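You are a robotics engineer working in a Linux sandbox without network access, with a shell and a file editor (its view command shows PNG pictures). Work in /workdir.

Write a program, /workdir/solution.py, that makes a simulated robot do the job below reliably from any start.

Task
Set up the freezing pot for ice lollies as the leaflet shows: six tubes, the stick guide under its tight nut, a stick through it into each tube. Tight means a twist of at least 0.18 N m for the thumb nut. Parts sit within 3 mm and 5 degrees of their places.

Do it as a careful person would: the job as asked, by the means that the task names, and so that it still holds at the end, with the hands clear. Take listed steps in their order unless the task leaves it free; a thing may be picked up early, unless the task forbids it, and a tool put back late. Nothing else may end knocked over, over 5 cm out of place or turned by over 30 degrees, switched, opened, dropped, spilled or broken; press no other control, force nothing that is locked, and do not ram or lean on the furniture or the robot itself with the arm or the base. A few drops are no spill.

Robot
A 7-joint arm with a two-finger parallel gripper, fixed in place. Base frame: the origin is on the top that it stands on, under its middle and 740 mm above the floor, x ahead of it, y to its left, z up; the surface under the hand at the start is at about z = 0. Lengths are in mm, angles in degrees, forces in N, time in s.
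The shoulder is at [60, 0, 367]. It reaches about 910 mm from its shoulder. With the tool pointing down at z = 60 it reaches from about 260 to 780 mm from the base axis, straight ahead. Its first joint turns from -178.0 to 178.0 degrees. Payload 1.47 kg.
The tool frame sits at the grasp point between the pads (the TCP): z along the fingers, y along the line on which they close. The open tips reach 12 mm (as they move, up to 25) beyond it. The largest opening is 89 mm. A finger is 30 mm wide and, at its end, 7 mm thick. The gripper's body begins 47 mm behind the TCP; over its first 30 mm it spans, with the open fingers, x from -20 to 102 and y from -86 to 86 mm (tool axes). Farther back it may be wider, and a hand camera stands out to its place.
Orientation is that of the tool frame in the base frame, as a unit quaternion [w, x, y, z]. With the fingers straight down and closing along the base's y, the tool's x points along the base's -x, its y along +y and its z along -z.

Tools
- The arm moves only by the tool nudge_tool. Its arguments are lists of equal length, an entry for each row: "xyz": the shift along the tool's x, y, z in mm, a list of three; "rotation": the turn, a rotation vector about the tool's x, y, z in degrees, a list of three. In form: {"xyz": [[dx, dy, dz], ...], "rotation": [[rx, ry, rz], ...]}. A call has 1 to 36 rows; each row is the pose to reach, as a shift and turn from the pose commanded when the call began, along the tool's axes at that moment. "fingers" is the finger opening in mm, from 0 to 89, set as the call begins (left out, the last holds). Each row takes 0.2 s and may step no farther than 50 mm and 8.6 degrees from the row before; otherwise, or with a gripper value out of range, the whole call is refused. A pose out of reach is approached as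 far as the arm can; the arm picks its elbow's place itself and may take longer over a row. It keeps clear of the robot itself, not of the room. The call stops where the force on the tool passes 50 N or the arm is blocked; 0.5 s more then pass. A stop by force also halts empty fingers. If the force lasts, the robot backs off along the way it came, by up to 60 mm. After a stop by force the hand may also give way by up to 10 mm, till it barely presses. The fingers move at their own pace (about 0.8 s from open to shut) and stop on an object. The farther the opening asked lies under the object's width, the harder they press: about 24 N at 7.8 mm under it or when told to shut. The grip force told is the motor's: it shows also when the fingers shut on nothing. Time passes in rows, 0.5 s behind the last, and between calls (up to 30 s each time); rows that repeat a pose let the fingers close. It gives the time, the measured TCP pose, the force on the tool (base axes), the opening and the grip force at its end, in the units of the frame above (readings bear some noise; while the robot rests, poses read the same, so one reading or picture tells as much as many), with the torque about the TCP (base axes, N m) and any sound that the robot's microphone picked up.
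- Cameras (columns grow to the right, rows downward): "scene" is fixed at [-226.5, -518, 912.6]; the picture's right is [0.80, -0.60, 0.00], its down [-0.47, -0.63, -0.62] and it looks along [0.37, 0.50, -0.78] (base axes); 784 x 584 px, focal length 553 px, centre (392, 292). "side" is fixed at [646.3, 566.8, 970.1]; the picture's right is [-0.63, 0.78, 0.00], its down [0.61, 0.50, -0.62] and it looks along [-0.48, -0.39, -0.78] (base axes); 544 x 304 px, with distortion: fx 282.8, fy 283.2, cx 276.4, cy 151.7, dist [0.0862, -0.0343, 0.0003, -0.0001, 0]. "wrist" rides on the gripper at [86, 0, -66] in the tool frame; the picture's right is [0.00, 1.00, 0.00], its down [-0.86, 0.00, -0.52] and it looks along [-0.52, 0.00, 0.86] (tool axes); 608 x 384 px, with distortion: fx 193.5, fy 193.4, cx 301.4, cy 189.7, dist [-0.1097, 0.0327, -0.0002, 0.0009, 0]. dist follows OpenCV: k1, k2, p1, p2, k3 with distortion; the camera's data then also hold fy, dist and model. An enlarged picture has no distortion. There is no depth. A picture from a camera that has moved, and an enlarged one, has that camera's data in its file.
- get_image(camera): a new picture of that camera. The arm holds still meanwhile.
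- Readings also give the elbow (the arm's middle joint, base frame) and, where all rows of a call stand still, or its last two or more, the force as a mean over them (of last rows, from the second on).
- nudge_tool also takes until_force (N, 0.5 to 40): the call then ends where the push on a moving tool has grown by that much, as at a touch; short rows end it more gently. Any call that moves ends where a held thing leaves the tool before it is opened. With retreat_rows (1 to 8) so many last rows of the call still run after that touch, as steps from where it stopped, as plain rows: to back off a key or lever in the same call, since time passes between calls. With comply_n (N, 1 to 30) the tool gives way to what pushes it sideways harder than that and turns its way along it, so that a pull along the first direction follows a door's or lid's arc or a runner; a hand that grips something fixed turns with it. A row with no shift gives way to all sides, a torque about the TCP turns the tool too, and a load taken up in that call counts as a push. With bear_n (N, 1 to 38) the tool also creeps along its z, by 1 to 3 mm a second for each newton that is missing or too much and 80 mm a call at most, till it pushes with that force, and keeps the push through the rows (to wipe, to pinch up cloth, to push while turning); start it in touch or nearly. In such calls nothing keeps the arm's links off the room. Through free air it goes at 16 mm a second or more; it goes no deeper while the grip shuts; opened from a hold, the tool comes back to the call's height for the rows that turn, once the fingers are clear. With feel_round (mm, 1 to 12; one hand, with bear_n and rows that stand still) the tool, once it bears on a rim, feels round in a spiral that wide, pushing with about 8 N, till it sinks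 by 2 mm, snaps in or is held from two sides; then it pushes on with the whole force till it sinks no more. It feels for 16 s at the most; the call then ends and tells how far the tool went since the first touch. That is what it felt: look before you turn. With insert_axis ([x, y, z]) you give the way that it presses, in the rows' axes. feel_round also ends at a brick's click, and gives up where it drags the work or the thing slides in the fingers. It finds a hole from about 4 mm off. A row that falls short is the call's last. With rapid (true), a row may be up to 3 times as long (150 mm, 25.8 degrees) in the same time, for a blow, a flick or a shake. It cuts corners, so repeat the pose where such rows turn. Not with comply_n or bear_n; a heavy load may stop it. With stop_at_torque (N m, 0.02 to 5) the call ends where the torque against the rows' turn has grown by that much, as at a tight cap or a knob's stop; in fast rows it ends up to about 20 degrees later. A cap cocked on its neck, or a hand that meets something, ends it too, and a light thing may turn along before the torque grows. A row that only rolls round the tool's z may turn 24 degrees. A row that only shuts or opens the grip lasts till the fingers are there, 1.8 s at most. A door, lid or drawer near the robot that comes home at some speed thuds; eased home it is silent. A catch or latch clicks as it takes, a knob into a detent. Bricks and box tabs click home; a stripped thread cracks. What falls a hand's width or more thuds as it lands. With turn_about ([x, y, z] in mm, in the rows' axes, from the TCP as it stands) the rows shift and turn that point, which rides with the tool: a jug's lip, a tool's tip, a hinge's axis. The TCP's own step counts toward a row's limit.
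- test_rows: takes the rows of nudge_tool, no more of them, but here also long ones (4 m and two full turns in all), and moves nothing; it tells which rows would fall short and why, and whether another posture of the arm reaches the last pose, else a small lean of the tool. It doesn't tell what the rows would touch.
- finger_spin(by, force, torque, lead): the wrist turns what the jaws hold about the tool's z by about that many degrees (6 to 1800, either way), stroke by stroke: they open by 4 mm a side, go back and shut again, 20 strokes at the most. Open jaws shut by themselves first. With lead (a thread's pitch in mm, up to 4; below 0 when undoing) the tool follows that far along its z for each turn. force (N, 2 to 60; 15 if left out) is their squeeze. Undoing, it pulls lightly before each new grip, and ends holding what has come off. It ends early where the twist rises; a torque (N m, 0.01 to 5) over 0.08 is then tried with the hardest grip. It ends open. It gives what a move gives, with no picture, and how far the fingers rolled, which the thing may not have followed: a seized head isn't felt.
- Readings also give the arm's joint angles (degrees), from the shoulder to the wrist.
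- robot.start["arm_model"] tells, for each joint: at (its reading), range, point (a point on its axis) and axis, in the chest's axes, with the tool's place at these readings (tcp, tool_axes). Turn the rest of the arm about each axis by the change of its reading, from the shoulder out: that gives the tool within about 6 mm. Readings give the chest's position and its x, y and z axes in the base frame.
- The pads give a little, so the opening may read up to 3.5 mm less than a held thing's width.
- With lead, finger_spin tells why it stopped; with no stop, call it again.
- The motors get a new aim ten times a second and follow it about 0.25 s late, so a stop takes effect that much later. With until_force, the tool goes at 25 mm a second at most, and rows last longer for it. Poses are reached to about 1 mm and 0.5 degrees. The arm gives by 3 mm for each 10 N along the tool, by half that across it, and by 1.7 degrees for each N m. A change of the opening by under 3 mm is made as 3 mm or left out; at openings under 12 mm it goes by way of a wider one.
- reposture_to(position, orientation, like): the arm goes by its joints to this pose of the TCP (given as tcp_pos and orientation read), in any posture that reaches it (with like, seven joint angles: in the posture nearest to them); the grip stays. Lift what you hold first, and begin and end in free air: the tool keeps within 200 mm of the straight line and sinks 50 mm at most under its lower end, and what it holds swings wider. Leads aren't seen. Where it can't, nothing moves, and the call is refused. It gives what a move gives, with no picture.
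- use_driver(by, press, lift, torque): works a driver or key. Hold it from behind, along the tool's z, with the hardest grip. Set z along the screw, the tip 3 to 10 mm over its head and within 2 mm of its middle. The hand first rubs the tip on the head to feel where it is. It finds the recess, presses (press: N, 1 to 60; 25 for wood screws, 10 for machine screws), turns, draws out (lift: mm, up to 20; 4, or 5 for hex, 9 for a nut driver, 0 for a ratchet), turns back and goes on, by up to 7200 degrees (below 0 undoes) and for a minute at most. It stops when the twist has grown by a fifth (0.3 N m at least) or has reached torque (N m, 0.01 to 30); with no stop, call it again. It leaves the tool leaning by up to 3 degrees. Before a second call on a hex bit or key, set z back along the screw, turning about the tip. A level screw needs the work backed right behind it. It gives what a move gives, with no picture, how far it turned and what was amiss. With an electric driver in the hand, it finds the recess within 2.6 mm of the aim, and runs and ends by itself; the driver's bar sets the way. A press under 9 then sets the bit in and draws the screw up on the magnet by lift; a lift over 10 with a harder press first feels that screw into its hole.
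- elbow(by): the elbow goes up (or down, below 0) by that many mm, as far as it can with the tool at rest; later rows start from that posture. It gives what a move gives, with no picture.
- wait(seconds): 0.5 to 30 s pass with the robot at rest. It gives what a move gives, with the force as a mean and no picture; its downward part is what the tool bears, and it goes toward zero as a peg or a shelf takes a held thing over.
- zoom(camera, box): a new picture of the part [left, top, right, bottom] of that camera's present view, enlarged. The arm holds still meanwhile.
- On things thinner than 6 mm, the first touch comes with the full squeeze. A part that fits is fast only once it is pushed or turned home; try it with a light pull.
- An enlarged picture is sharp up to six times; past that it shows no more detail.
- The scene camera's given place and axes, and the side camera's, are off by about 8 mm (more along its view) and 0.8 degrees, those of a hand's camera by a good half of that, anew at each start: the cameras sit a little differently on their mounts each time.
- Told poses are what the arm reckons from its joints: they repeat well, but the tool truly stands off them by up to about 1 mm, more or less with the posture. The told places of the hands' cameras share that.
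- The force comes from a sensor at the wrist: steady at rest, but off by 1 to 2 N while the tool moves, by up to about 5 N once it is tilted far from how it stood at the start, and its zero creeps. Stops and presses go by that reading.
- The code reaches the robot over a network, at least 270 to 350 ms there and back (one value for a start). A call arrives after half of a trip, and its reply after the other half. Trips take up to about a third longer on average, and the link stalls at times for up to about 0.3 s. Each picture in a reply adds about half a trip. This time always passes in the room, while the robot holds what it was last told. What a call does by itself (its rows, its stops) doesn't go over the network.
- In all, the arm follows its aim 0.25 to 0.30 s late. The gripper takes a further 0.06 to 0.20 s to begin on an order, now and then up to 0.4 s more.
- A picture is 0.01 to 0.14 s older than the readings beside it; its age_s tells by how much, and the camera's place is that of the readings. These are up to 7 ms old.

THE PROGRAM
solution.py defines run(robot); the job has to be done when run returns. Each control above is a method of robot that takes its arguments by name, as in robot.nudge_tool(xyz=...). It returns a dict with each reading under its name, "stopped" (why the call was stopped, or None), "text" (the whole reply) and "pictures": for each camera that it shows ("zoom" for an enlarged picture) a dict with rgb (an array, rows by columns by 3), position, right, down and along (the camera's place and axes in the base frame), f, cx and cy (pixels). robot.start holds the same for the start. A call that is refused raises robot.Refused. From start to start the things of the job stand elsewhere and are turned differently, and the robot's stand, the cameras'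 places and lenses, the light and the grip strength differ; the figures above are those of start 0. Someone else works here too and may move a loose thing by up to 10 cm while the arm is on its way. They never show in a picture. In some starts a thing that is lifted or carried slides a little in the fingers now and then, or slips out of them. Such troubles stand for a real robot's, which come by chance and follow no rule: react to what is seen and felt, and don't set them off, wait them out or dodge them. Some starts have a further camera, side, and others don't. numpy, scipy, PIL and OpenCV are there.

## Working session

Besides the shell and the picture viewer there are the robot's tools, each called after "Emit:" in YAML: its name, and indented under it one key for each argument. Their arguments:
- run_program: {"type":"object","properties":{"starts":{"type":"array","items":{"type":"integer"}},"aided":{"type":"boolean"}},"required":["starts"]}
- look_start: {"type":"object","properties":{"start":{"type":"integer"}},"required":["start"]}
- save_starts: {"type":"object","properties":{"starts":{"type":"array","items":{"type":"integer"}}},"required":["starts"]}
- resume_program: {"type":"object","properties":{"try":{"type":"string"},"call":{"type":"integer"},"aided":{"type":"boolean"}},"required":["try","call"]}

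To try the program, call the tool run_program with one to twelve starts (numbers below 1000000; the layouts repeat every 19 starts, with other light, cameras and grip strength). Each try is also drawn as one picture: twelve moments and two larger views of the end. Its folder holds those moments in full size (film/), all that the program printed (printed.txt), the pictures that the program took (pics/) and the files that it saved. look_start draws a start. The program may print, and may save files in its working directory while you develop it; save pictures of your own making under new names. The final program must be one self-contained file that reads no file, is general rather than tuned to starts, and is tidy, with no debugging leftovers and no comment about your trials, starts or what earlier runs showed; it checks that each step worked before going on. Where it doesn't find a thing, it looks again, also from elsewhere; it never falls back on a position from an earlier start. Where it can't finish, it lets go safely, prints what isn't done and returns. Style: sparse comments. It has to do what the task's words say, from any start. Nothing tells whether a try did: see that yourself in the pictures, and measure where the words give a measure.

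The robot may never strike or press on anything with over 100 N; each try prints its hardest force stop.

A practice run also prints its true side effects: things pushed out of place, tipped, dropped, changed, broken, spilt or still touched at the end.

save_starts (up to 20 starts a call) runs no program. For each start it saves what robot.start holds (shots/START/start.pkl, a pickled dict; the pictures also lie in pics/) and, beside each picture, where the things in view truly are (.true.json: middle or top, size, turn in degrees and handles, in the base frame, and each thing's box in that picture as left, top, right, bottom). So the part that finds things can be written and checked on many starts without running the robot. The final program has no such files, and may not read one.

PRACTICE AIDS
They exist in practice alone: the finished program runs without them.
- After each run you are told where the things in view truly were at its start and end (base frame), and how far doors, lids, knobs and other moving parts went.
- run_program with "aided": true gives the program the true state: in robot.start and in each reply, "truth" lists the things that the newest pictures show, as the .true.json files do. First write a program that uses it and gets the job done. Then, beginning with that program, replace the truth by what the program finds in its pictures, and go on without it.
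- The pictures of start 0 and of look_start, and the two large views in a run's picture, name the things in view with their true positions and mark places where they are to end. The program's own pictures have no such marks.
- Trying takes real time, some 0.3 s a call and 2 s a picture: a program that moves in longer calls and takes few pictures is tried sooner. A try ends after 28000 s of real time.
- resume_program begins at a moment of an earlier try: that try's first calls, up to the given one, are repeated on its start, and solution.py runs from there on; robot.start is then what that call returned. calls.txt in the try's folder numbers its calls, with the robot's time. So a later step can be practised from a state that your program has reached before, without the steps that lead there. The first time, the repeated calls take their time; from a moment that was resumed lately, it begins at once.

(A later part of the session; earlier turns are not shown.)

View /tmp/a.png

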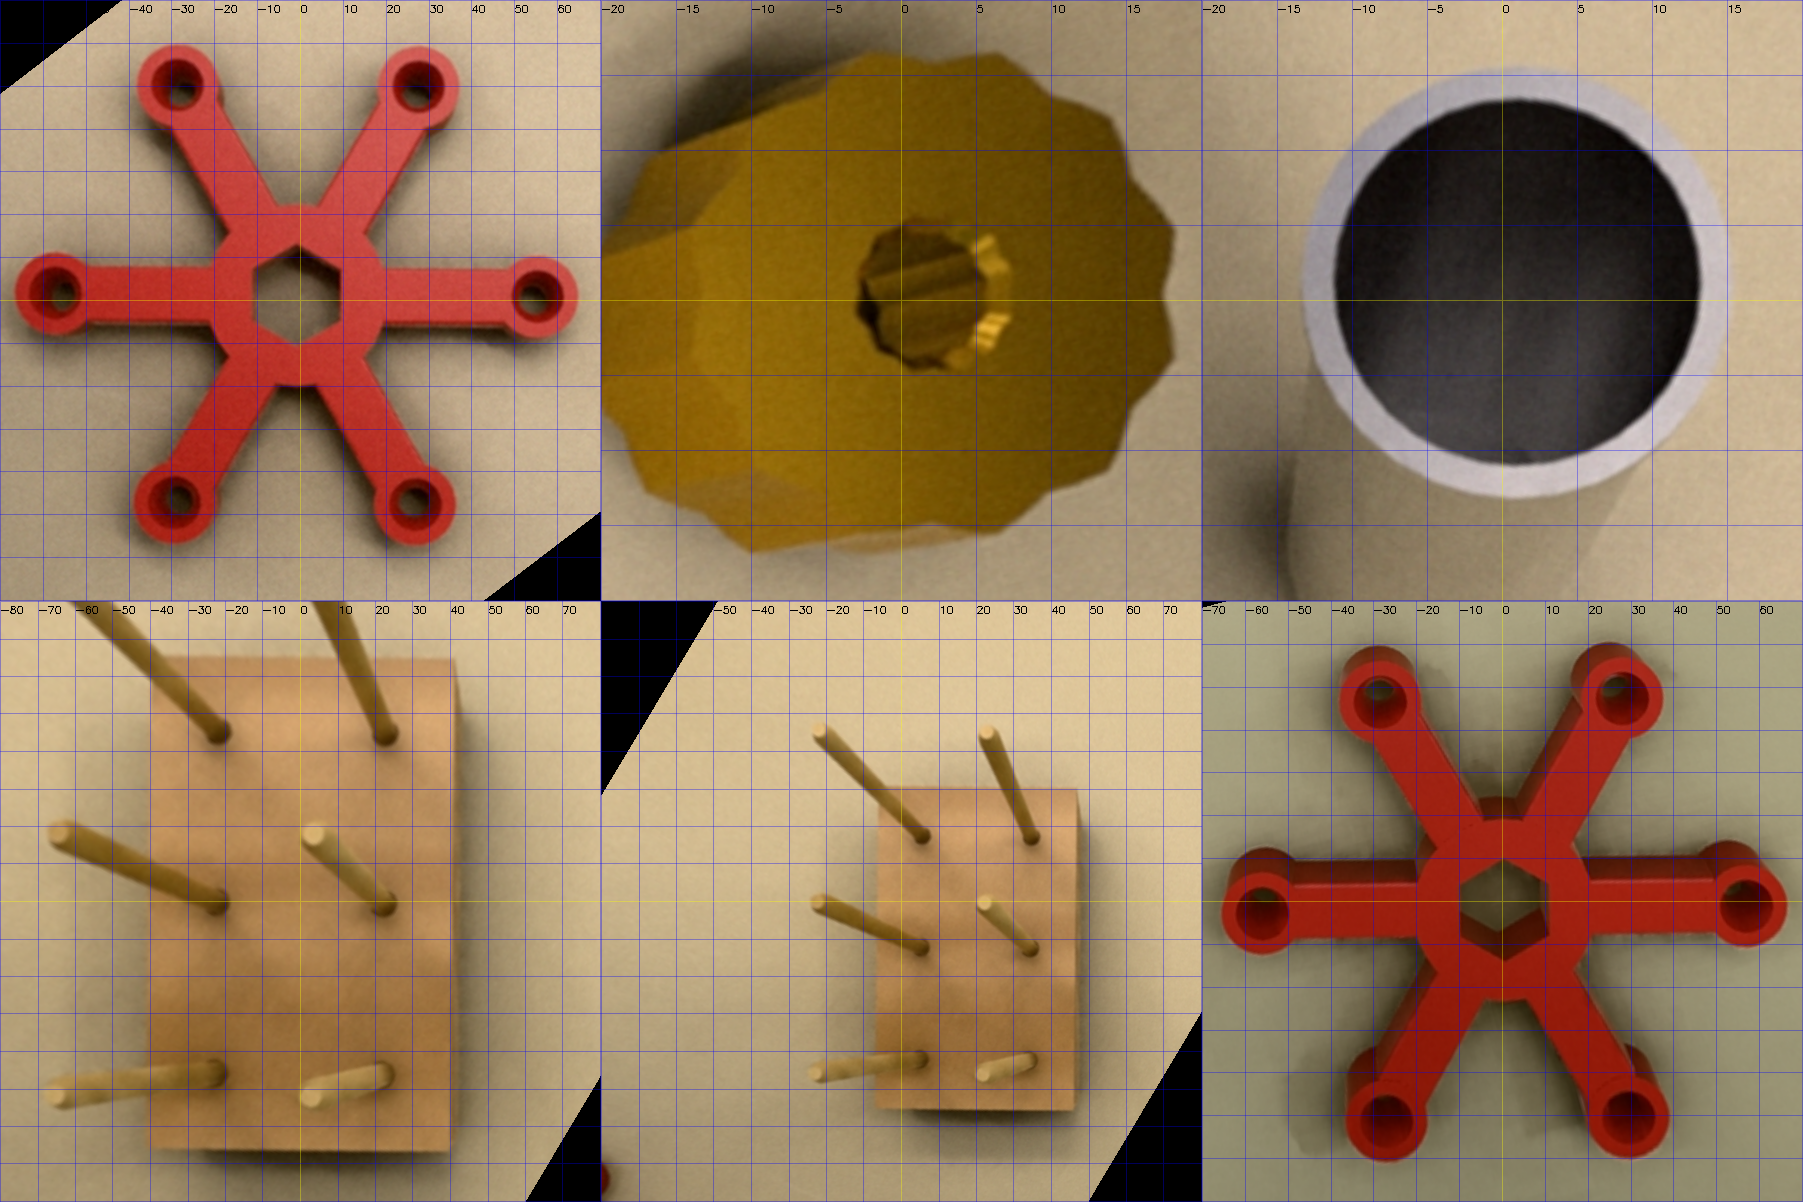

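```bash
cd /workdir && ls && cat base.py && cat vis.py
```

```text
base.py
cal.pkl
cal.py
geo.py
geo2.py
kin.py
mont.py
pics
runs
shots
show.py
sil.py
solution.py
start0
summ.py
vis.py
import numpy as np, cv2, pickle, json
from scipy.spatial.transform import Rotation as Rot
import functools
print = functools.partial(print, file=open('log.txt', 'a'), flush=True)
AXIS = np.array([60., 0.])
FLIP = np.diag([1., -1., -1.])

def frame(q):
    return Rot.from_euler('z', q[3], degrees=True).as_matrix() @ FLIP @ Rot.from_euler('YX', q[4:6], degrees=True).as_matrix()

def qmat(q):
    return Rot.from_quat([q[1], q[2], q[3], q[0]]).as_matrix()

def wrap(a, period=360):
    return (a + period / 2) % period - period / 2

def polar(p):
    d = np.asarray(p)[:2] - AXIS
    return np.degrees(np.arctan2(d[1], d[0])), np.hypot(*d)

def unit(a):
    return np.array([np.cos(np.radians(a)), np.sin(np.radians(a))])

def P(x, y, z, yaw, tilt=0, roll=0):
    return np.array([x, y, z, yaw, tilt, roll], float)

def PP(az, r, z, dyaw=0, tilt=0):
    return P(*(AXIS + r * unit(az)), z, az + dyaw, tilt)

class Arm:
    def __init__(s, robot):
        s.r = robot
        s.q = P(0, 0, 0, -180 * np.sign(robot.start['joint angles'][6]))
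        s.note(robot.start)
    def note(s, L):
        s.last = L
        s.R = qmat(L['orientation'])
        a = Rot.from_matrix(FLIP @ s.R).as_euler('ZYX', degrees=True)
        s.q = P(*L['tcp_pos'], s.q[3] + wrap(-a[0] - s.q[3]), a[1], a[2])
    def run(s, poses, **kw):
        for i in range(0, len(poses), 36):
            part = poses[i:i + 36]
            L = s.r.nudge_tool(xyz=[(s.R.T @ (q[:3] - s.q[:3])).tolist() for q in part],
                               rotation=[Rot.from_matrix(s.R.T @ frame(q)).as_rotvec(degrees=True).tolist() for q in part], **kw)
            s.q = part[-1].copy(); s.note(L)
            print('go', part[-1].round(1).tolist(), 'err', (s.q - part[-1]).round(1).tolist(), 'F', L['contact_force'], 'T', L['wrist_torque'], 'w', L['opening'], L['gripper_force'], L['stopped'], np.round(L['joint angles']).astype(int).tolist(), [(k, L[k]) for k in L if k not in ('time_s','tcp_pos','orientation','contact_force','wrist_torque','opening','gripper_force','joint angles','elbow','chest position','chest axes','text','stopped','pictures','truth') and not k.startswith(('joints allow', 'stopped'))])
            if L['stopped']: break
        return L
    def line(s, a, b, step=45, arc=False):
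        if arc:
            (a0, r0), (a1, r1) = polar(a), polar(b)
            d = np.sqrt((np.radians(a1 - a0) * max(r0, r1)) ** 2 + (r1 - r0) ** 2 + (a[2] - b[2]) ** 2)
        else: d = np.linalg.norm(a[:3] - b[:3])
        n = max(1, int(np.ceil(max(d / step, np.linalg.norm(a[3:] - b[3:]) / 8))))
        out = [a + (b - a) * (i + 1) / n for i in range(n)]
        if arc:
            for i, q in enumerate(out):
                f = (i + 1) / n; q[:2] = AXIS + (r0 + (r1 - r0) * f) * unit(a0 + (a1 - a0) * f)
        return out
    def go(s, q, step=45, hold=0, arc=False, **kw):
        return s.run(s.line(s.q, q, step, arc) + [q] * hold, **kw)
    def over(s, q, z=330, **kw):
        a = s.q.copy(); a[2] = max(z, a[2]); b = q.copy(); b[2] = max(z, b[2])
        return s.run(s.line(s.q, a) + s.line(a, b, arc=True) + s.line(b, q), **kw)

def proj(c, P):
    d = np.array(P, float) - c['position']
    x, y = d @ c['right'] / (d @ c['along']), d @ c['down'] / (d @ c['along'])
    if 'dist' in c:
        k = c['dist']; r2 = x*x + y*y; g = 1 + k[0]*r2 + k[1]*r2*r2
        x, y = x*g, y*g
    return np.stack([c['cx'] + c['f']*x, c['cy'] + c['f']*y], -1)
import numpy as np, cv2, pickle, glob
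from scipy.spatial.transform import Rotation as Rot
from scipy.optimize import least_squares
from scipy import ndimage as ndi

def unit(a):
    a = np.radians(a)
    return np.stack([np.cos(a), np.sin(a)], -1)

class View:
    def __init__(s, pic, mount=np.zeros(6)):
        s.rgb = pic['rgb'].astype(np.float32)
        u, _, vt = np.linalg.svd(np.array([pic['right'], pic['down'], pic['along']]).T)
        s.told = np.array(pic['position'], float), u @ vt
        s.f = np.array([pic['f'], pic.get('fy', pic['f'])])
        s.c = np.array([pic['cx'], pic['cy']]) - 0.5
        s.dist = pic.get('dist')
        s.remount(mount)
    def remount(s, m):
        p, R = s.told
        s.p, s.R = p + R @ m[:3], R @ Rot.from_rotvec(m[3:], degrees=True).as_matrix()
    def project(s, P):
        d = (np.asarray(P, float) - s.p) @ s.R
        u = d[..., :2] / np.maximum(d[..., 2:], 1e-3)
        if s.dist is not None:
            k1, k2, p1, p2, k3 = s.dist
            x, y = u[..., 0], u[..., 1]
            r2 = np.minimum(x * x + y * y, 4.5)
            g = 1 + r2 * (k1 + r2 * (k2 + r2 * k3))
            u = np.stack([x * g + 2 * p1 * x * y + p2 * (r2 + 2 * x * x), y * g + p1 * (r2 + 2 * y * y) + 2 * p2 * x * y], -1)
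        return u * s.f + s.c
    def sample(s, img, P):
        u = np.clip(s.project(P), -10, 5000).astype(np.float32)
        return cv2.remap(img, u[..., 0], u[..., 1], cv2.INTER_LINEAR, borderValue=(np.nan,) * 4)
    def ortho(s, img, c, half, z, res):
        a = np.arange(-half, half + res / 2, res)
        X, Y = np.meshgrid(a + c[0], a + c[1], indexing='ij')
        return s.sample(img, np.stack([X, Y, np.full_like(X, z)], -1))

def edges(view, img, pts, nrm, reach, step=0.1):
    t = np.arange(-reach, reach + step / 2, step)
    v = view.sample(img, pts[:, None] + t[None, :, None] * nrm[:, None])
    ok = np.isfinite(v).all(1)
    mm = np.linalg.norm(pts - view.p, axis=1).mean() / view.f[0]
    g = ndi.gaussian_filter1d(np.nan_to_num(v), max(1, .8 * mm / step), axis=1, order=1, mode='nearest') / step
    i = g.argmax(1)
    return pts + t[i, None] * nrm, g.max(1) * ok * (i > 0) * (i < len(t) - 1)

def circle(c, r, n=36):
    d = np.c_[unit(np.arange(n) * 360 / n), np.zeros(n)]
    return np.asarray(c) + r * d, d

def load(s):
    return pickle.load(open(sorted(glob.glob(f'runs/*_start{s}/data.pkl'))[-1], 'rb'))
```

```bash
cd /workdir && cat cal.py && sed -n '/^# ----/,$p' solution.py | head -150; cat summ.py; cat show.py; cat mont.py
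```

```text
from vis import *
import sys
def pot(x,g):
    cs=[circle([*(x[:2]+g[0]*unit(x[2]+60*k)),g[2]],g[1]) for k in range(6)]
    return np.vstack([c[0] for c in cs]),np.vstack([c[1] for c in cs])
out={}
for s in [0,2,19,20,21,22,23,24,25,27,28]:
    D=load(s); t=[t for t in D['truth'] if t['name']=='freezing pot'][0]
    vs=[View(l['pic']) for l in D['log'] if l['tag']=='pot_z']
    x=np.r_[t['centre'][:2],t['yaw'],56,14.7,58,np.zeros(6)].astype(float)
    for reach in (8,4,2,1):
        ms=[]
        for v in vs:
            v.remount(x[6:]); p,n=pot(x[:3],x[3:6]); e,w=edges(v,v.rgb[...,0].copy(),p,n,reach)
            uv=v.project(e); tn=v.project(e+np.cross(n,[0,0,1]))-uv; n2=np.c_[-tn[:,1],tn[:,0]]; n2/=np.linalg.norm(n2,axis=1)[:,None]
            ms.append((uv,n2*np.linalg.norm(e-v.p,axis=1)[:,None]/v.f[0],w>.2*np.median(w)))
        def res(x):
            r=[]; p,n=pot(x[:3],x[3:6])
            for v,(uv,n2,ok) in zip(vs,ms):
                v.remount(x[6:]); r.append(((v.project(p)-uv)*n2).sum(1)[ok])
            return np.r_[np.concatenate(r),(x[5]-58)*3,x[9:]*.3]
        R=least_squares(res,x,loss='soft_l1',f_scale=reach/6); x=R.x
    print(s,(x[:3]-[*t['centre'][:2],t['yaw']]).round(2),x[3:6].round(2),x[6:].round(2),np.median(abs(R.fun)).round(3),R.fun.std().round(3))
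    out[s]=x
pickle.dump(out,open('cal.pkl','wb'))
import json,glob,pickle,sys
for s in map(int,sys.argv[1:]):
    T={}
    for c in ['scene','wrist','side']:
        try: t=json.load(open(f'shots/{s}/pics/000_{c}.true.json'))
        except: continue
        for th in t['things']:
            T[(th['name'],tuple(th['centre']))]=th
    d=pickle.load(open(f'shots/{s}/start.pkl','rb'))
    print('---',s,d['tcp_pos'],d['orientation'],d['joint angles'],d['chest position'],list(d['pictures']), d['pictures']['scene']['position'], d['pictures']['scene']['f'],d['pictures']['wrist']['f'])
    for k,th in sorted(T.items()):
        if th['name']=='bamboo stick': continue
        print('  ',th['name'],th['centre'],th['size'],th['yaw'],th['tilt'],th['foot_top_z'],{a:b for a,b in th.items() if a not in('name','centre','size','yaw','tilt','foot_top_z','box')})
    print('   sticks',[(th['centre'],th['size'][2],th['tilt']) for k,th in sorted(T.items()) if th['name']=='bamboo stick'])
import sys,pickle,cv2
from mont import mont
d=pickle.load(open(sys.argv[1]+'/data.pkl','rb'))['log']
idx=eval(sys.argv[2])
ims=[]
for i in idx:
    if i>=len(d): break
    im=d[i]['pic']['rgb'][...,::-1].copy(); cv2.putText(im,f"{i} {d[i]['tag']}",(5,18),0,.55,(255,0,255),2); ims.append(im)
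mont(ims,sys.argv[3] if len(sys.argv)>3 else '/tmp/a.png',3)
import sys,cv2,numpy as np
def mont(files,out,cols=2,w=None):
    ims=[cv2.imread(f) if isinstance(f,str) else f for f in files]
    H=max(i.shape[0] for i in ims);W=max(i.shape[1] for i in ims)
    rows=(len(ims)+cols-1)//cols
    M=np.zeros((rows*H,cols*W,3),np.uint8)
    for k,(i,f) in enumerate(zip(ims,files)):
        y,x=k//cols*H,k%cols*W
        M[y:y+i.shape[0],x:x+i.shape[1]]=i
        if isinstance(f,str): cv2.putText(M,f.split('/')[-1][:-4],(x+5,y+18),0,.55,(255,0,255),2)
    if w: M=cv2.resize(M,None,fx=w/M.shape[1],fy=w/M.shape[1],interpolation=cv2.INTER_AREA)
    cv2.imwrite(out,M)
if __name__=='__main__':
    mont(sys.argv[3:],sys.argv[1],int(sys.argv[2]))
```

View /workdir/start0/pics/000_scene.png

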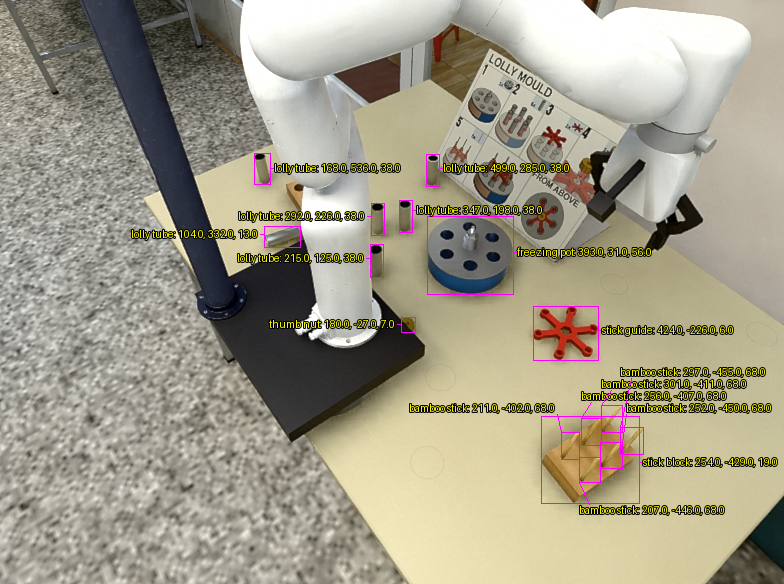

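```bash
cd /workdir && sed -n '/^def run/,$p' solution.py; python3 show.py runs/008_start0 'range(6)' /tmp/a.png; python3 summ.py $(seq 0 18) | cut -c1-200 | grep -v '^---' | sed 's/{}//' | awk '{printf "%s;", $0} /sticks/{print ""}' | sed 's/  */ /g; s/lolly tube/T/g; s/\[26, 26, 76\]//g; s/sticks \[.*//' | cut -c1-700
```

```text
def run(robot):
    a = Arm(robot)
    log = []
    T = {}
    def truth(r):
        for t in r.get('truth', []): T[(t['name'], tuple(t['centre']))] = t
    truth(robot.start)
    def shot(tag):
        r = robot.get_image(camera='wrist'); truth(r)
        log.append(dict(tag=tag, pic=r['pictures']['wrist'], tcp=a.last['tcp_pos'], ori=a.last['orientation'], w=a.last['opening'], truth=r.get('truth')))
        return r['pictures']['wrist']
    def zoom(tag, box):
        box = [max(0, int(box[0])), max(0, int(box[1])), min(608, int(box[2])), min(384, int(box[3]))]
        r = robot.zoom(camera='wrist', box=box); truth(r)
        log.append(dict(tag=tag, pic=r['pictures']['zoom'], tcp=a.last['tcp_pos'], ori=a.last['orientation'], w=a.last['opening'], truth=r.get('truth')))
    def zoom_on(tag, c, pts):
        u = proj(c, pts); zoom(tag, [*(u.min(0) - 3), *(u.max(0) + 3)])
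    def ring(p, r, zs):
        return [[*(np.array(p[:2]) + r * unit(t)), z] for t in range(0, 360, 30) for z in zs]
    q = a.q.copy(); q[2] = 380
    a.go(q)
    az = polar(a.q)[0]; sg = 1 if az > 0 else -1
    a.go(PP(az, 430, 380, 90 * np.sign(a.q[3])))
    a.go(PP(az, 430, 380))
    for az in (55 * sg, 0, -55 * sg):
        a.over(PP(az, 450, 340, 0, 25)); shot('outer')
    for az in (-55 * sg, 0, 55 * sg):
        a.over(PP(az, 340, 340, 0, 10)); shot('inner')
    def get(n): return [t for t in T.values() if t['name'] == n]
    pot = get('freezing pot')[0]['centre']; az = polar(pot)[0]
    for dy, z, off in ((-110, 300, 0), (0, 300, 50), (110, 300, 0), (90, 170, 20)):
        a.over(P(*(np.array(pot[:2]) - off * unit(az + dy) * (polar(pot)[1] > 300)), z, az + dy), z=300)
        c = shot('pot'); zoom_on('pot_z', c, ring(pot, 95, [56]))
    for t in sorted(get('lolly tube'), key=lambda t: -t['tilt'])[:3] + get('thumb nut') + get('stick guide') + (get('stick block') or [dict(name='stick block', tilt=0, size=[80,130,38], centre=np.mean([k['centre'] for k in get('bamboo stick')], 0))]):
        az, r = polar(t['centre'])
        tilt = 25 if r > 690 else 0
        z = 300 if r > 400 else 200
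        q = PP(az, np.clip(r - 20, 230, 720), z, 0, tilt)
        a.over(q, z=310)
        c = shot(t['name'])
        zoom_on(t['name'] + '_z', c, ring(t['centre'], max(t['size'][:2]) / 2 + (40 if t['tilt'] else 15), [0, 128 if t['name'] == 'stick block' else t['size'][2]]))
    pickle.dump(dict(log=log, truth=list(T.values())), open('data.pkl', 'wb'))
 freezing pot [393.0, 31.0, 56.0] [180.0, 180.0, 112.0] 169.0 0 [0.0, 112.0] ; T [104.0, 332.0, 13.0] [26.0, 26.0, 76.0] 80.0 90 [-6.0, 31.0] ; T [168.0, 536.0, 38.0] [26.0, 26.0, 76.0] 52.0 0 [0.0, 76.0] ; T [215.0, 125.0, 38.0] [26.0, 26.0, 76.0] 127.0 0 [0.0, 76.0] ; T [292.0, 226.0, 38.0] [26.0, 26.0, 76.0] -58.0 0 [0.0, 76.0] ; T [347.0, 198.0, 38.0] [26.0, 26.0, 76.0] 94.0 0 [0.0, 76.0] ; T [499.0, 285.0, 38.0] [26.0, 26.0, 76.0] -112.0 0 [0.0, 76.0] ; stick block [254.0, -429.0, 19.0] [80.0, 130.0, 38.0] -96.0 0 [0.0, 38.0] ; stick guide [424.0, -226.0, 6.0] [131.0, 116.0, 12.0] 90.0 0 [0.0, 12.0] ; thumb nut [180.0, -27.0, 7.0] [33.0, 33.0, 14.0] -96.0 0 [0.0, 14.0] ; 
 freezing pot [569.0, -61.0, 56.0] [180.0, 180.0, 112.0] 34.0 0 [0.0, 112.0] ; T [462.0, -281.0, 38.0] [26.0, 26.0, 76.0] -55.0 0 [0.0, 76.0] ; T [527.0, -228.0, 38.0] [26.0, 26.0, 76.0] 85.0 0 [0.0, 76.0] ; T [588.0, -251.0, 38.0] [26.0, 26.0, 76.0] 42.0 0 [0.0, 76.0] ; T [670.0, -355.0, 38.0] [26.0, 26.0, 76.0] 167.0 0 [0.0, 76.0] ; T [681.0, -162.0, 38.0] [26.0, 26.0, 76.0] 156.0 0 [0.0, 76.0] ; T [777.0, -46.0, 38.0] [26.0, 26.0, 76.0] 4.0 0 [0.0, 76.0] ; stick block [313.0, 283.0, 19.0] [80.0, 130.0, 38.0] 166.0 0 [0.0, 38.0] ; stick guide [388.0, 27.0, 6.0] [131.0, 116.0, 12.0] 130.0 0 [0.0, 12.0] ; thumb nut [451.0, -156.0, 7.0] [33.0, 33.0, 14.0] -172.0 0 [0.0, 14.0] ; 
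 freezing pot [536.0, -259.0, 56.0] [180.0, 180.0, 112.0] -126.0 0 [0.0, 112.0] ; T [174.0, 53.0, 13.0] [26.0, 26.0, 76.0] 145.0 90 [-3.0, 29.0] ; T [320.0, -58.0, 38.0] [26.0, 26.0, 76.0] -120.0 0 [0.0, 76.0] ; T [346.0, 249.0, 38.0] [26.0, 26.0, 76.0] -21.0 0 [0.0, 76.0] ; T [496.0, 116.0, 38.0] [26.0, 26.0, 76.0] -121.0 0 [0.0, 76.0] ; T [527.0, -48.0, 38.0] [26.0, 26.0, 76.0] 96.0 0 [0.0, 76.0] ; T [545.0, 137.0, 38.0] [26.0, 26.0, 76.0] -56.0 0 [0.0, 76.0] ; stick guide [735.0, -158.0, 6.0] [131.0, 116.0, 12.0] -66.0 0 [0.0, 12.0] ; thumb nut [182.0, -49.0, 7.0] [33.0, 33.0, 14.0] 174.0 0 [0.0, 14.0] ; 
 freezing pot [384.0, 139.0, 56.0] [180.0, 180.0, 112.0] -4.0 0 [0.0, 112.0] ; T [517.0, 394.0, 38.0] [26.0, 26.0, 76.0] 32.0 0 [0.0, 76.0] ; T [540.0, 59.0, 38.0] [26.0, 26.0, 76.0] -155.0 0 [0.0, 76.0] ; T [600.0, 429.0, 38.0] [26.0, 26.0, 76.0] -120.0 0 [0.0, 76.0] ; T [629.0, 15.0, 38.0] [26.0, 26.0, 76.0] 67.0 0 [0.0, 76.0] ; T [650.0, 86.0, 38.0] [26.0, 26.0, 76.0] 12.0 0 [0.0, 76.0] ; T [799.0, 188.0, 38.0] [26.0, 26.0, 76.0] -125.0 0 [0.0, 76.0] ; stick guide [233.0, -26.0, 6.0] [131.0, 116.0, 12.0] -135.0 0 [0.0, 12.0] ; thumb nut [513.0, 289.0, 7.0] [33.0, 33.0, 14.0] -96.0 0 [0.0, 14.0] ; tube block [665.0, 269.0, 16.0] [170.0, 112.0, 32.0] -135.0 0 [0.0, 32.0] ; 
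 freezing pot [308.0, 196.0, 56.0] [180.0, 180.0, 112.0] -11.0 0 [0.0, 112.0] ; T [58.0, 582.0, 38.0] [26.0, 26.0, 76.0] 179.0 0 [0.0, 76.0] ; T [118.0, 518.0, 38.0] [26.0, 26.0, 76.0] -137.0 0 [0.0, 76.0] ; T [251.0, 355.0, 38.0] [26.0, 26.0, 76.0] 45.0 0 [0.0, 76.0] ; T [278.0, 432.0, 38.0] [26.0, 26.0, 76.0] -176.0 0 [0.0, 76.0] ; T [359.0, 415.0, 38.0] [26.0, 26.0, 76.0] 149.0 0 [0.0, 76.0] ; T [360.0, 680.0, 38.0] [26.0, 26.0, 76.0] -118.0 0 [0.0, 76.0] ; stick guide [241.0, -53.0, 6.0] [131.0, 116.0, 12.0] -92.0 0 [0.0, 12.0] ; thumb nut [383.0, 542.0, 7.0] [33.0, 33.0, 14.0] 167.0 0 [0.0, 14.0] ; tube block [280.0, 560.0, 16.0] [170.0, 112.0, 32.0] -90.0 0 [0.0, 32.0] ; 
 freezing pot [312.0, -62.0, 56.0] [180.0, 180.0, 112.0] -136.0 0 [0.0, 112.0] ; leaflet [626.0, -196.0, 133.0] [420.0, 193.0, 265.0] -154.0 0 [0.0, 265.0] ; T [359.0, 84.0, 38.0] [26.0, 26.0, 76.0] -120.0 0 [0.0, 76.0] ; T [369.0, 147.0, 38.0] [26.0, 26.0, 76.0] -94.0 0 [0.0, 76.0] ; T [394.0, 209.0, 38.0] [26.0, 26.0, 76.0] -111.0 0 [0.0, 76.0] ; T [451.0, -1.0, 38.0] [26.0, 26.0, 76.0] 83.0 0 [0.0, 76.0] ; T [514.0, 275.0, 38.0] [26.0, 26.0, 76.0] -124.0 0 [0.0, 76.0] ; T [748.0, 88.0, 38.0] [26.0, 26.0, 76.0] -129.0 0 [0.0, 76.0] ; stick guide [144.0, -166.0, 6.0] [131.0, 116.0, 12.0] -130.0 0 [0.0, 12.0] ; thumb nut [520.0, 94.0, 7.0] [33.0, 33.0, 14.0] -158.0 0 [0.0, 14.0] ; 
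 freezing pot [441.0, -247.0, 56.0] [180.0, 180.0, 112.0] 172.0 0 [0.0, 112.0] ; T [142.0, -383.0, 38.0] [26.0, 26.0, 76.0] 99.0 0 [0.0, 76.0] ; T [196.0, -265.0, 38.0] [26.0, 26.0, 76.0] -149.0 0 [0.0, 76.0] ; T [285.0, -447.0, 38.0] [26.0, 26.0, 76.0] -81.0 0 [0.0, 76.0] ; T [289.0, -752.0, 38.0] [26.0, 26.0, 76.0] -26.0 0 [0.0, 76.0] ; T [472.0, -631.0, 38.0] [26.0, 26.0, 76.0] 120.0 0 [0.0, 76.0] ; T [477.0, -533.0, 38.0] [26.0, 26.0, 76.0] 123.0 0 [0.0, 76.0] ; stick block [296.0, 162.0, 19.0] [80.0, 130.0, 38.0] 66.0 0 [0.0, 38.0] ; stick guide [215.0, -70.0, 6.0] [131.0, 116.0, 12.0] 80.0 0 [0.0, 12.0] ; thumb nut [166.0, -213.0, 7.0] [33.0, 33.0, 14.0] -83.0 0 [0.0, 14.0] ; 
 freezing pot [344.0, 175.0, 56.0] [180.0, 180.0, 112.0] 89.0 0 [0.0, 112.0] ; leaflet [575.0, 273.0, 133.0] [420.0, 193.0, 265.0] -90.0 0 [0.0, 265.0] ; T [177.0, 594.0, 38.0] [26.0, 26.0, 76.0] 175.0 0 [0.0, 76.0] ; T [192.0, 154.0, 38.0] [26.0, 26.0, 76.0] 24.0 0 [0.0, 76.0] ; T [209.0, 353.0, 38.0] [26.0, 26.0, 76.0] -136.0 0 [0.0, 76.0] ; T [282.0, 388.0, 38.0] [26.0, 26.0, 76.0] 99.0 0 [0.0, 76.0] ; T [325.0, 313.0, 38.0] [26.0, 26.0, 76.0] 96.0 0 [0.0, 76.0] ; T [467.0, 704.0, 38.0] [26.0, 26.0, 76.0] -161.0 0 [0.0, 76.0] ; stick guide [290.0, -53.0, 6.0] [131.0, 116.0, 12.0] -92.0 0 [0.0, 12.0] ; thumb nut [117.0, 390.0, 7.0] [33.0, 33.0, 14.0] -50.0 0 [0.0, 14.0] ; 
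 freezing pot [382.0, 114.0, 56.0] [180.0, 180.0, 112.0] -34.0 0 [0.0, 112.0] ; leaflet [648.0, 165.0, 133.0] [420.0, 193.0, 265.0] -88.0 0 [0.0, 265.0] ; T [121.0, 342.0, 38.0] [26.0, 26.0, 76.0] 133.0 0 [0.0, 76.0] ; T [183.0, 569.0, 38.0] [26.0, 26.0, 76.0] -89.0 0 [0.0, 76.0] ; T [226.0, 281.0, 38.0] [26.0, 26.0, 76.0] 2.0 0 [0.0, 76.0] ; T [322.0, 309.0, 38.0] [26.0, 26.0, 76.0] -93.0 0 [0.0, 76.0] ; T [401.0, 387.0, 38.0] [26.0, 26.0, 76.0] 46.0 0 [0.0, 76.0] ; T [438.0, 457.0, 38.0] [26.0, 26.0, 76.0] 138.0 0 [0.0, 76.0] ; stick guide [245.0, -125.0, 6.0] [131.0, 116.0, 12.0] -59.0 0 [0.0, 12.0] ; thumb nut [188.0, 196.0, 7.0] [33.0, 33.0, 14.0] 100.0 0 [0.0, 14.0] ; 
 freezing pot [441.0, -64.0, 56.0] [180.0, 180.0, 112.0] -26.0 0 [0.0, 112.0] ; T [405.0, 209.0, 38.0] [26.0, 26.0, 76.0] 42.0 0 [0.0, 76.0] ; T [411.0, 364.0, 38.0] [26.0, 26.0, 76.0] -90.0 0 [0.0, 76.0] ; T [431.0, 306.0, 38.0] [26.0, 26.0, 76.0] -142.0 0 [0.0, 76.0] ; T [451.0, 176.0, 38.0] [26.0, 26.0, 76.0] -173.0 0 [0.0, 76.0] ; T [489.0, 276.0, 38.0] [26.0, 26.0, 76.0] -161.0 0 [0.0, 76.0] ; T [508.0, 158.0, 38.0] [26.0, 26.0, 76.0] -114.0 0 [0.0, 76.0] ; stick block [242.0, -260.0, 19.0] [80.0, 130.0, 38.0] -107.0 0 [0.0, 38.0] ; stick guide [281.0, 156.0, 6.0] [131.0, 116.0, 12.0] -25.0 0 [0.0, 12.0] ; thumb nut [730.0, 250.0, 7.0] [33.0, 33.0, 14.0] 55.0 0 [0.0, 14.0] ; 
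 freezing pot [520.0, 47.0, 56.0] [180.0, 180.0, 112.0] 31.0 0 [0.0, 112.0] ; leaflet [778.0, -96.0, 133.0] [420.0, 193.0, 265.0] -139.0 0 [0.0, 265.0] ; T [373.0, 283.0, 38.0] [26.0, 26.0, 76.0] 42.0 0 [0.0, 76.0] ; T [593.0, 326.0, 38.0] [26.0, 26.0, 76.0] 152.0 0 [0.0, 76.0] ; T [625.0, 230.0, 38.0] [26.0, 26.0, 76.0] 24.0 0 [0.0, 76.0] ; T [660.0, 436.0, 38.0] [26.0, 26.0, 76.0] -55.0 0 [0.0, 76.0] ; T [704.0, 158.0, 38.0] [26.0, 26.0, 76.0] 62.0 0 [0.0, 76.0] ; T [769.0, 121.0, 38.0] [26.0, 26.0, 76.0] -72.0 0 [0.0, 76.0] ; stick guide [265.0, -9.0, 6.0] [131.0, 116.0, 12.0] -148.0 0 [0.0, 12.0] ; thumb nut [394.0, 155.0, 7.0] [33.0, 33.0, 14.0] 39.0 0 [0.0, 14.0] ; 
 freezing pot [373.0, -18.0, 56.0] [180.0, 180.0, 112.0] -134.0 0 [0.0, 112.0] ; leaflet [486.0, -314.0, 133.0] [420.0, 193.0, 265.0] -129.0 0 [0.0, 265.0] ; T [373.0, 346.0, 38.0] [26.0, 26.0, 76.0] 9.0 0 [0.0, 76.0] ; T [461.0, 128.0, 38.0] [26.0, 26.0, 76.0] 141.0 0 [0.0, 76.0] ; T [528.0, 409.0, 38.0] [26.0, 26.0, 76.0] -140.0 0 [0.0, 76.0] ; T [536.0, 337.0, 38.0] [26.0, 26.0, 76.0] 31.0 0 [0.0, 76.0] ; T [550.0, -16.0, 38.0] [26.0, 26.0, 76.0] -48.0 0 [0.0, 76.0] ; T [677.0, -41.0, 38.0] [26.0, 26.0, 76.0] 140.0 0 [0.0, 76.0] ; stick guide [268.0, -235.0, 6.0] [131.0, 116.0, 12.0] -134.0 0 [0.0, 12.0] ; thumb nut [352.0, 225.0, 7.0] [33.0, 33.0, 14.0] -174.0 0 [0.0, 14.0] ; 
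 freezing pot [422.0, 37.0, 56.0] [180.0, 180.0, 112.0] -92.0 0 [0.0, 112.0] ; T [136.0, 438.0, 38.0] [26.0, 26.0, 76.0] -29.0 0 [0.0, 76.0] ; T [208.0, 194.0, 38.0] [26.0, 26.0, 76.0] -27.0 0 [0.0, 76.0] ; T [228.0, 43.0, 38.0] [26.0, 26.0, 76.0] -28.0 0 [0.0, 76.0] ; T [394.0, 171.0, 38.0] [26.0, 26.0, 76.0] 141.0 0 [0.0, 76.0] ; T [401.0, 398.0, 38.0] [26.0, 26.0, 76.0] -168.0 0 [0.0, 76.0] ; T [461.0, 219.0, 38.0] [26.0, 26.0, 76.0] -145.0 0 [0.0, 76.0] ; stick block [237.0, -358.0, 19.0] [80.0, 130.0, 38.0] -113.0 0 [0.0, 38.0] ; stick guide [337.0, -191.0, 6.0] [131.0, 116.0, 12.0] 135.0 0 [0.0, 12.0] ; thumb nut [13.0, 290.0, 7.0] [33.0, 33.0, 14.0] 162.0 0 [0.0, 14.0] ; 
 freezing pot [319.0, 189.0, 56.0] [180.0, 180.0, 112.0] 167.0 0 [0.0, 112.0] ; leaflet [581.0, 310.0, 133.0] [420.0, 193.0, 265.0] -93.0 0 [0.0, 265.0] ; T [84.0, 606.0, 38.0] [26.0, 26.0, 76.0] 153.0 0 [0.0, 76.0] ; T [142.0, 482.0, 38.0] [26.0, 26.0, 76.0] -113.0 0 [0.0, 76.0] ; T [156.0, 342.0, 38.0] [26.0, 26.0, 76.0] 37.0 0 [0.0, 76.0] ; T [287.0, 404.0, 38.0] [26.0, 26.0, 76.0] 52.0 0 [0.0, 76.0] ; T [393.0, 555.0, 38.0] [26.0, 26.0, 76.0] -163.0 0 [0.0, 76.0] ; T [419.0, 408.0, 38.0] [26.0, 26.0, 76.0] -29.0 0 [0.0, 76.0] ; stick guide [465.0, -43.0, 6.0] [131.0, 116.0, 12.0] -116.0 0 [0.0, 12.0] ; thumb nut [378.0, 630.0, 7.0] [33.0, 33.0, 14.0] -144.0 0 [0.0, 14.0] ; 
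 freezing pot [260.0, 80.0, 56.0] [180.0, 180.0, 112.0] 142.0 0 [0.0, 112.0] ; leaflet [484.0, -291.0, 133.0] [420.0, 193.0, 265.0] -129.0 0 [0.0, 265.0] ; T [290.0, -101.0, 38.0] [26.0, 26.0, 76.0] 83.0 0 [0.0, 76.0] ; T [372.0, 355.0, 38.0] [26.0, 26.0, 76.0] 8.0 0 [0.0, 76.0] ; T [427.0, 21.0, 38.0] [26.0, 26.0, 76.0] -180.0 0 [0.0, 76.0] ; T [470.0, 115.0, 38.0] [26.0, 26.0, 76.0] -153.0 0 [0.0, 76.0] ; T [525.0, 95.0, 38.0] [26.0, 26.0, 76.0] 168.0 0 [0.0, 76.0] ; T [710.0, 330.0, 38.0] [26.0, 26.0, 76.0] 157.0 0 [0.0, 76.0] ; stick guide [210.0, -208.0, 6.0] [131.0, 116.0, 12.0] -123.0 0 [0.0, 12.0] ; thumb nut [394.0, -85.0, 7.0] [33.0, 33.0, 14.0] 157.0 0 [0.0, 14.0] ; 
 freezing pot [269.0, 185.0, 56.0] [180.0, 180.0, 112.0] -86.0 0 [0.0, 112.0] ; leaflet [587.0, 298.0, 133.0] [420.0, 193.0, 265.0] -94.0 0 [0.0, 265.0] ; T [103.0, 637.0, 38.0] [26.0, 26.0, 76.0] 145.0 0 [0.0, 76.0] ; T [114.0, 443.0, 38.0] [26.0, 26.0, 76.0] 115.0 0 [0.0, 76.0] ; T [206.0, 374.0, 38.0] [26.0, 26.0, 76.0] 174.0 0 [0.0, 76.0] ; T [260.0, 323.0, 38.0] [26.0, 26.0, 76.0] -11.0 0 [0.0, 76.0] ; T [305.0, 407.0, 38.0] [26.0, 26.0, 76.0] 40.0 0 [0.0, 76.0] ; T [412.0, 434.0, 38.0] [26.0, 26.0, 76.0] 116.0 0 [0.0, 76.0] ; stick guide [189.0, -33.0, 6.0] [131.0, 116.0, 12.0] -88.0 0 [0.0, 12.0] ; thumb nut [133.0, 360.0, 7.0] [33.0, 33.0, 14.0] 65.0 0 [0.0, 14.0] ; 
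 freezing pot [482.0, -74.0, 56.0] [180.0, 180.0, 112.0] -142.0 0 [0.0, 112.0] ; T [353.0, 8.0, 38.0] [26.0, 26.0, 76.0] -21.0 0 [0.0, 76.0] ; T [414.0, 159.0, 38.0] [26.0, 26.0, 76.0] -171.0 0 [0.0, 76.0] ; T [577.0, 164.0, 38.0] [26.0, 26.0, 76.0] -61.0 0 [0.0, 76.0] ; T [578.0, 417.0, 38.0] [26.0, 26.0, 76.0] -49.0 0 [0.0, 76.0] ; T [758.0, 202.0, 38.0] [26.0, 26.0, 76.0] -15.0 0 [0.0, 76.0] ; T [762.0, 73.0, 38.0] [26.0, 26.0, 76.0] -51.0 0 [0.0, 76.0] ; stick guide [309.0, -219.0, 6.0] [131.0, 116.0, 12.0] -125.0 0 [0.0, 12.0] ; thumb nut [302.0, 166.0, 7.0] [33.0, 33.0, 14.0] 24.0 0 [0.0, 14.0] ; tube block [665.0, 269.0, 16.0] [170.0, 112.0, 32.0] -135.0 0 [0.0, 32.0] ; 
 freezing pot [318.0, 133.0, 56.0] [180.0, 180.0, 112.0] -65.0 0 [0.0, 112.0] ; T [107.0, 478.0, 38.0] [26.0, 26.0, 76.0] 82.0 0 [0.0, 76.0] ; T [115.0, 429.0, 38.0] [26.0, 26.0, 76.0] -106.0 0 [0.0, 76.0] ; T [237.0, 312.0, 38.0] [26.0, 26.0, 76.0] 86.0 0 [0.0, 76.0] ; T [353.0, 340.0, 38.0] [26.0, 26.0, 76.0] 153.0 0 [0.0, 76.0] ; T [383.0, 398.0, 38.0] [26.0, 26.0, 76.0] 14.0 0 [0.0, 76.0] ; T [461.0, 305.0, 38.0] [26.0, 26.0, 76.0] -92.0 0 [0.0, 76.0] ; stick guide [348.0, -101.0, 6.0] [131.0, 116.0, 12.0] -11.0 0 [0.0, 12.0] ; thumb nut [172.0, -41.0, 7.0] [33.0, 33.0, 14.0] -37.0 0 [0.0, 14.0] ; tube block [280.0, 460.0, 16.0] [170.0, 112.0, 32.0] -90.0 0 [0.0, 32.0] ; 
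 freezing pot [402.0, 38.0, 56.0] [180.0, 180.0, 112.0] -63.0 0 [0.0, 112.0] ; T [384.0, 250.0, 38.0] [26.0, 26.0, 76.0] -149.0 0 [0.0, 76.0] ; T [460.0, 325.0, 38.0] [26.0, 26.0, 76.0] 46.0 0 [0.0, 76.0] ; T [536.0, -121.0, 38.0] [26.0, 26.0, 76.0] 2.0 0 [0.0, 76.0] ; T [546.0, 280.0, 38.0] [26.0, 26.0, 76.0] -6.0 0 [0.0, 76.0] ; T [563.0, 112.0, 38.0] [26.0, 26.0, 76.0] 106.0 0 [0.0, 76.0] ; T [617.0, -36.0, 38.0] [26.0, 26.0, 76.0] 100.0 0 [0.0, 76.0] ; stick guide [352.0, -246.0, 6.0] [131.0, 116.0, 12.0] 155.0 0 [0.0, 12.0] ; thumb nut [499.0, -75.0, 7.0] [33.0, 33.0, 14.0] -49.0 0 [0.0, 14.0] ; tube block [665.0, 269.0, 16.0] [170.0, 112.0, 32.0] -135.0 0 [0.0, 32.0] ; 
```

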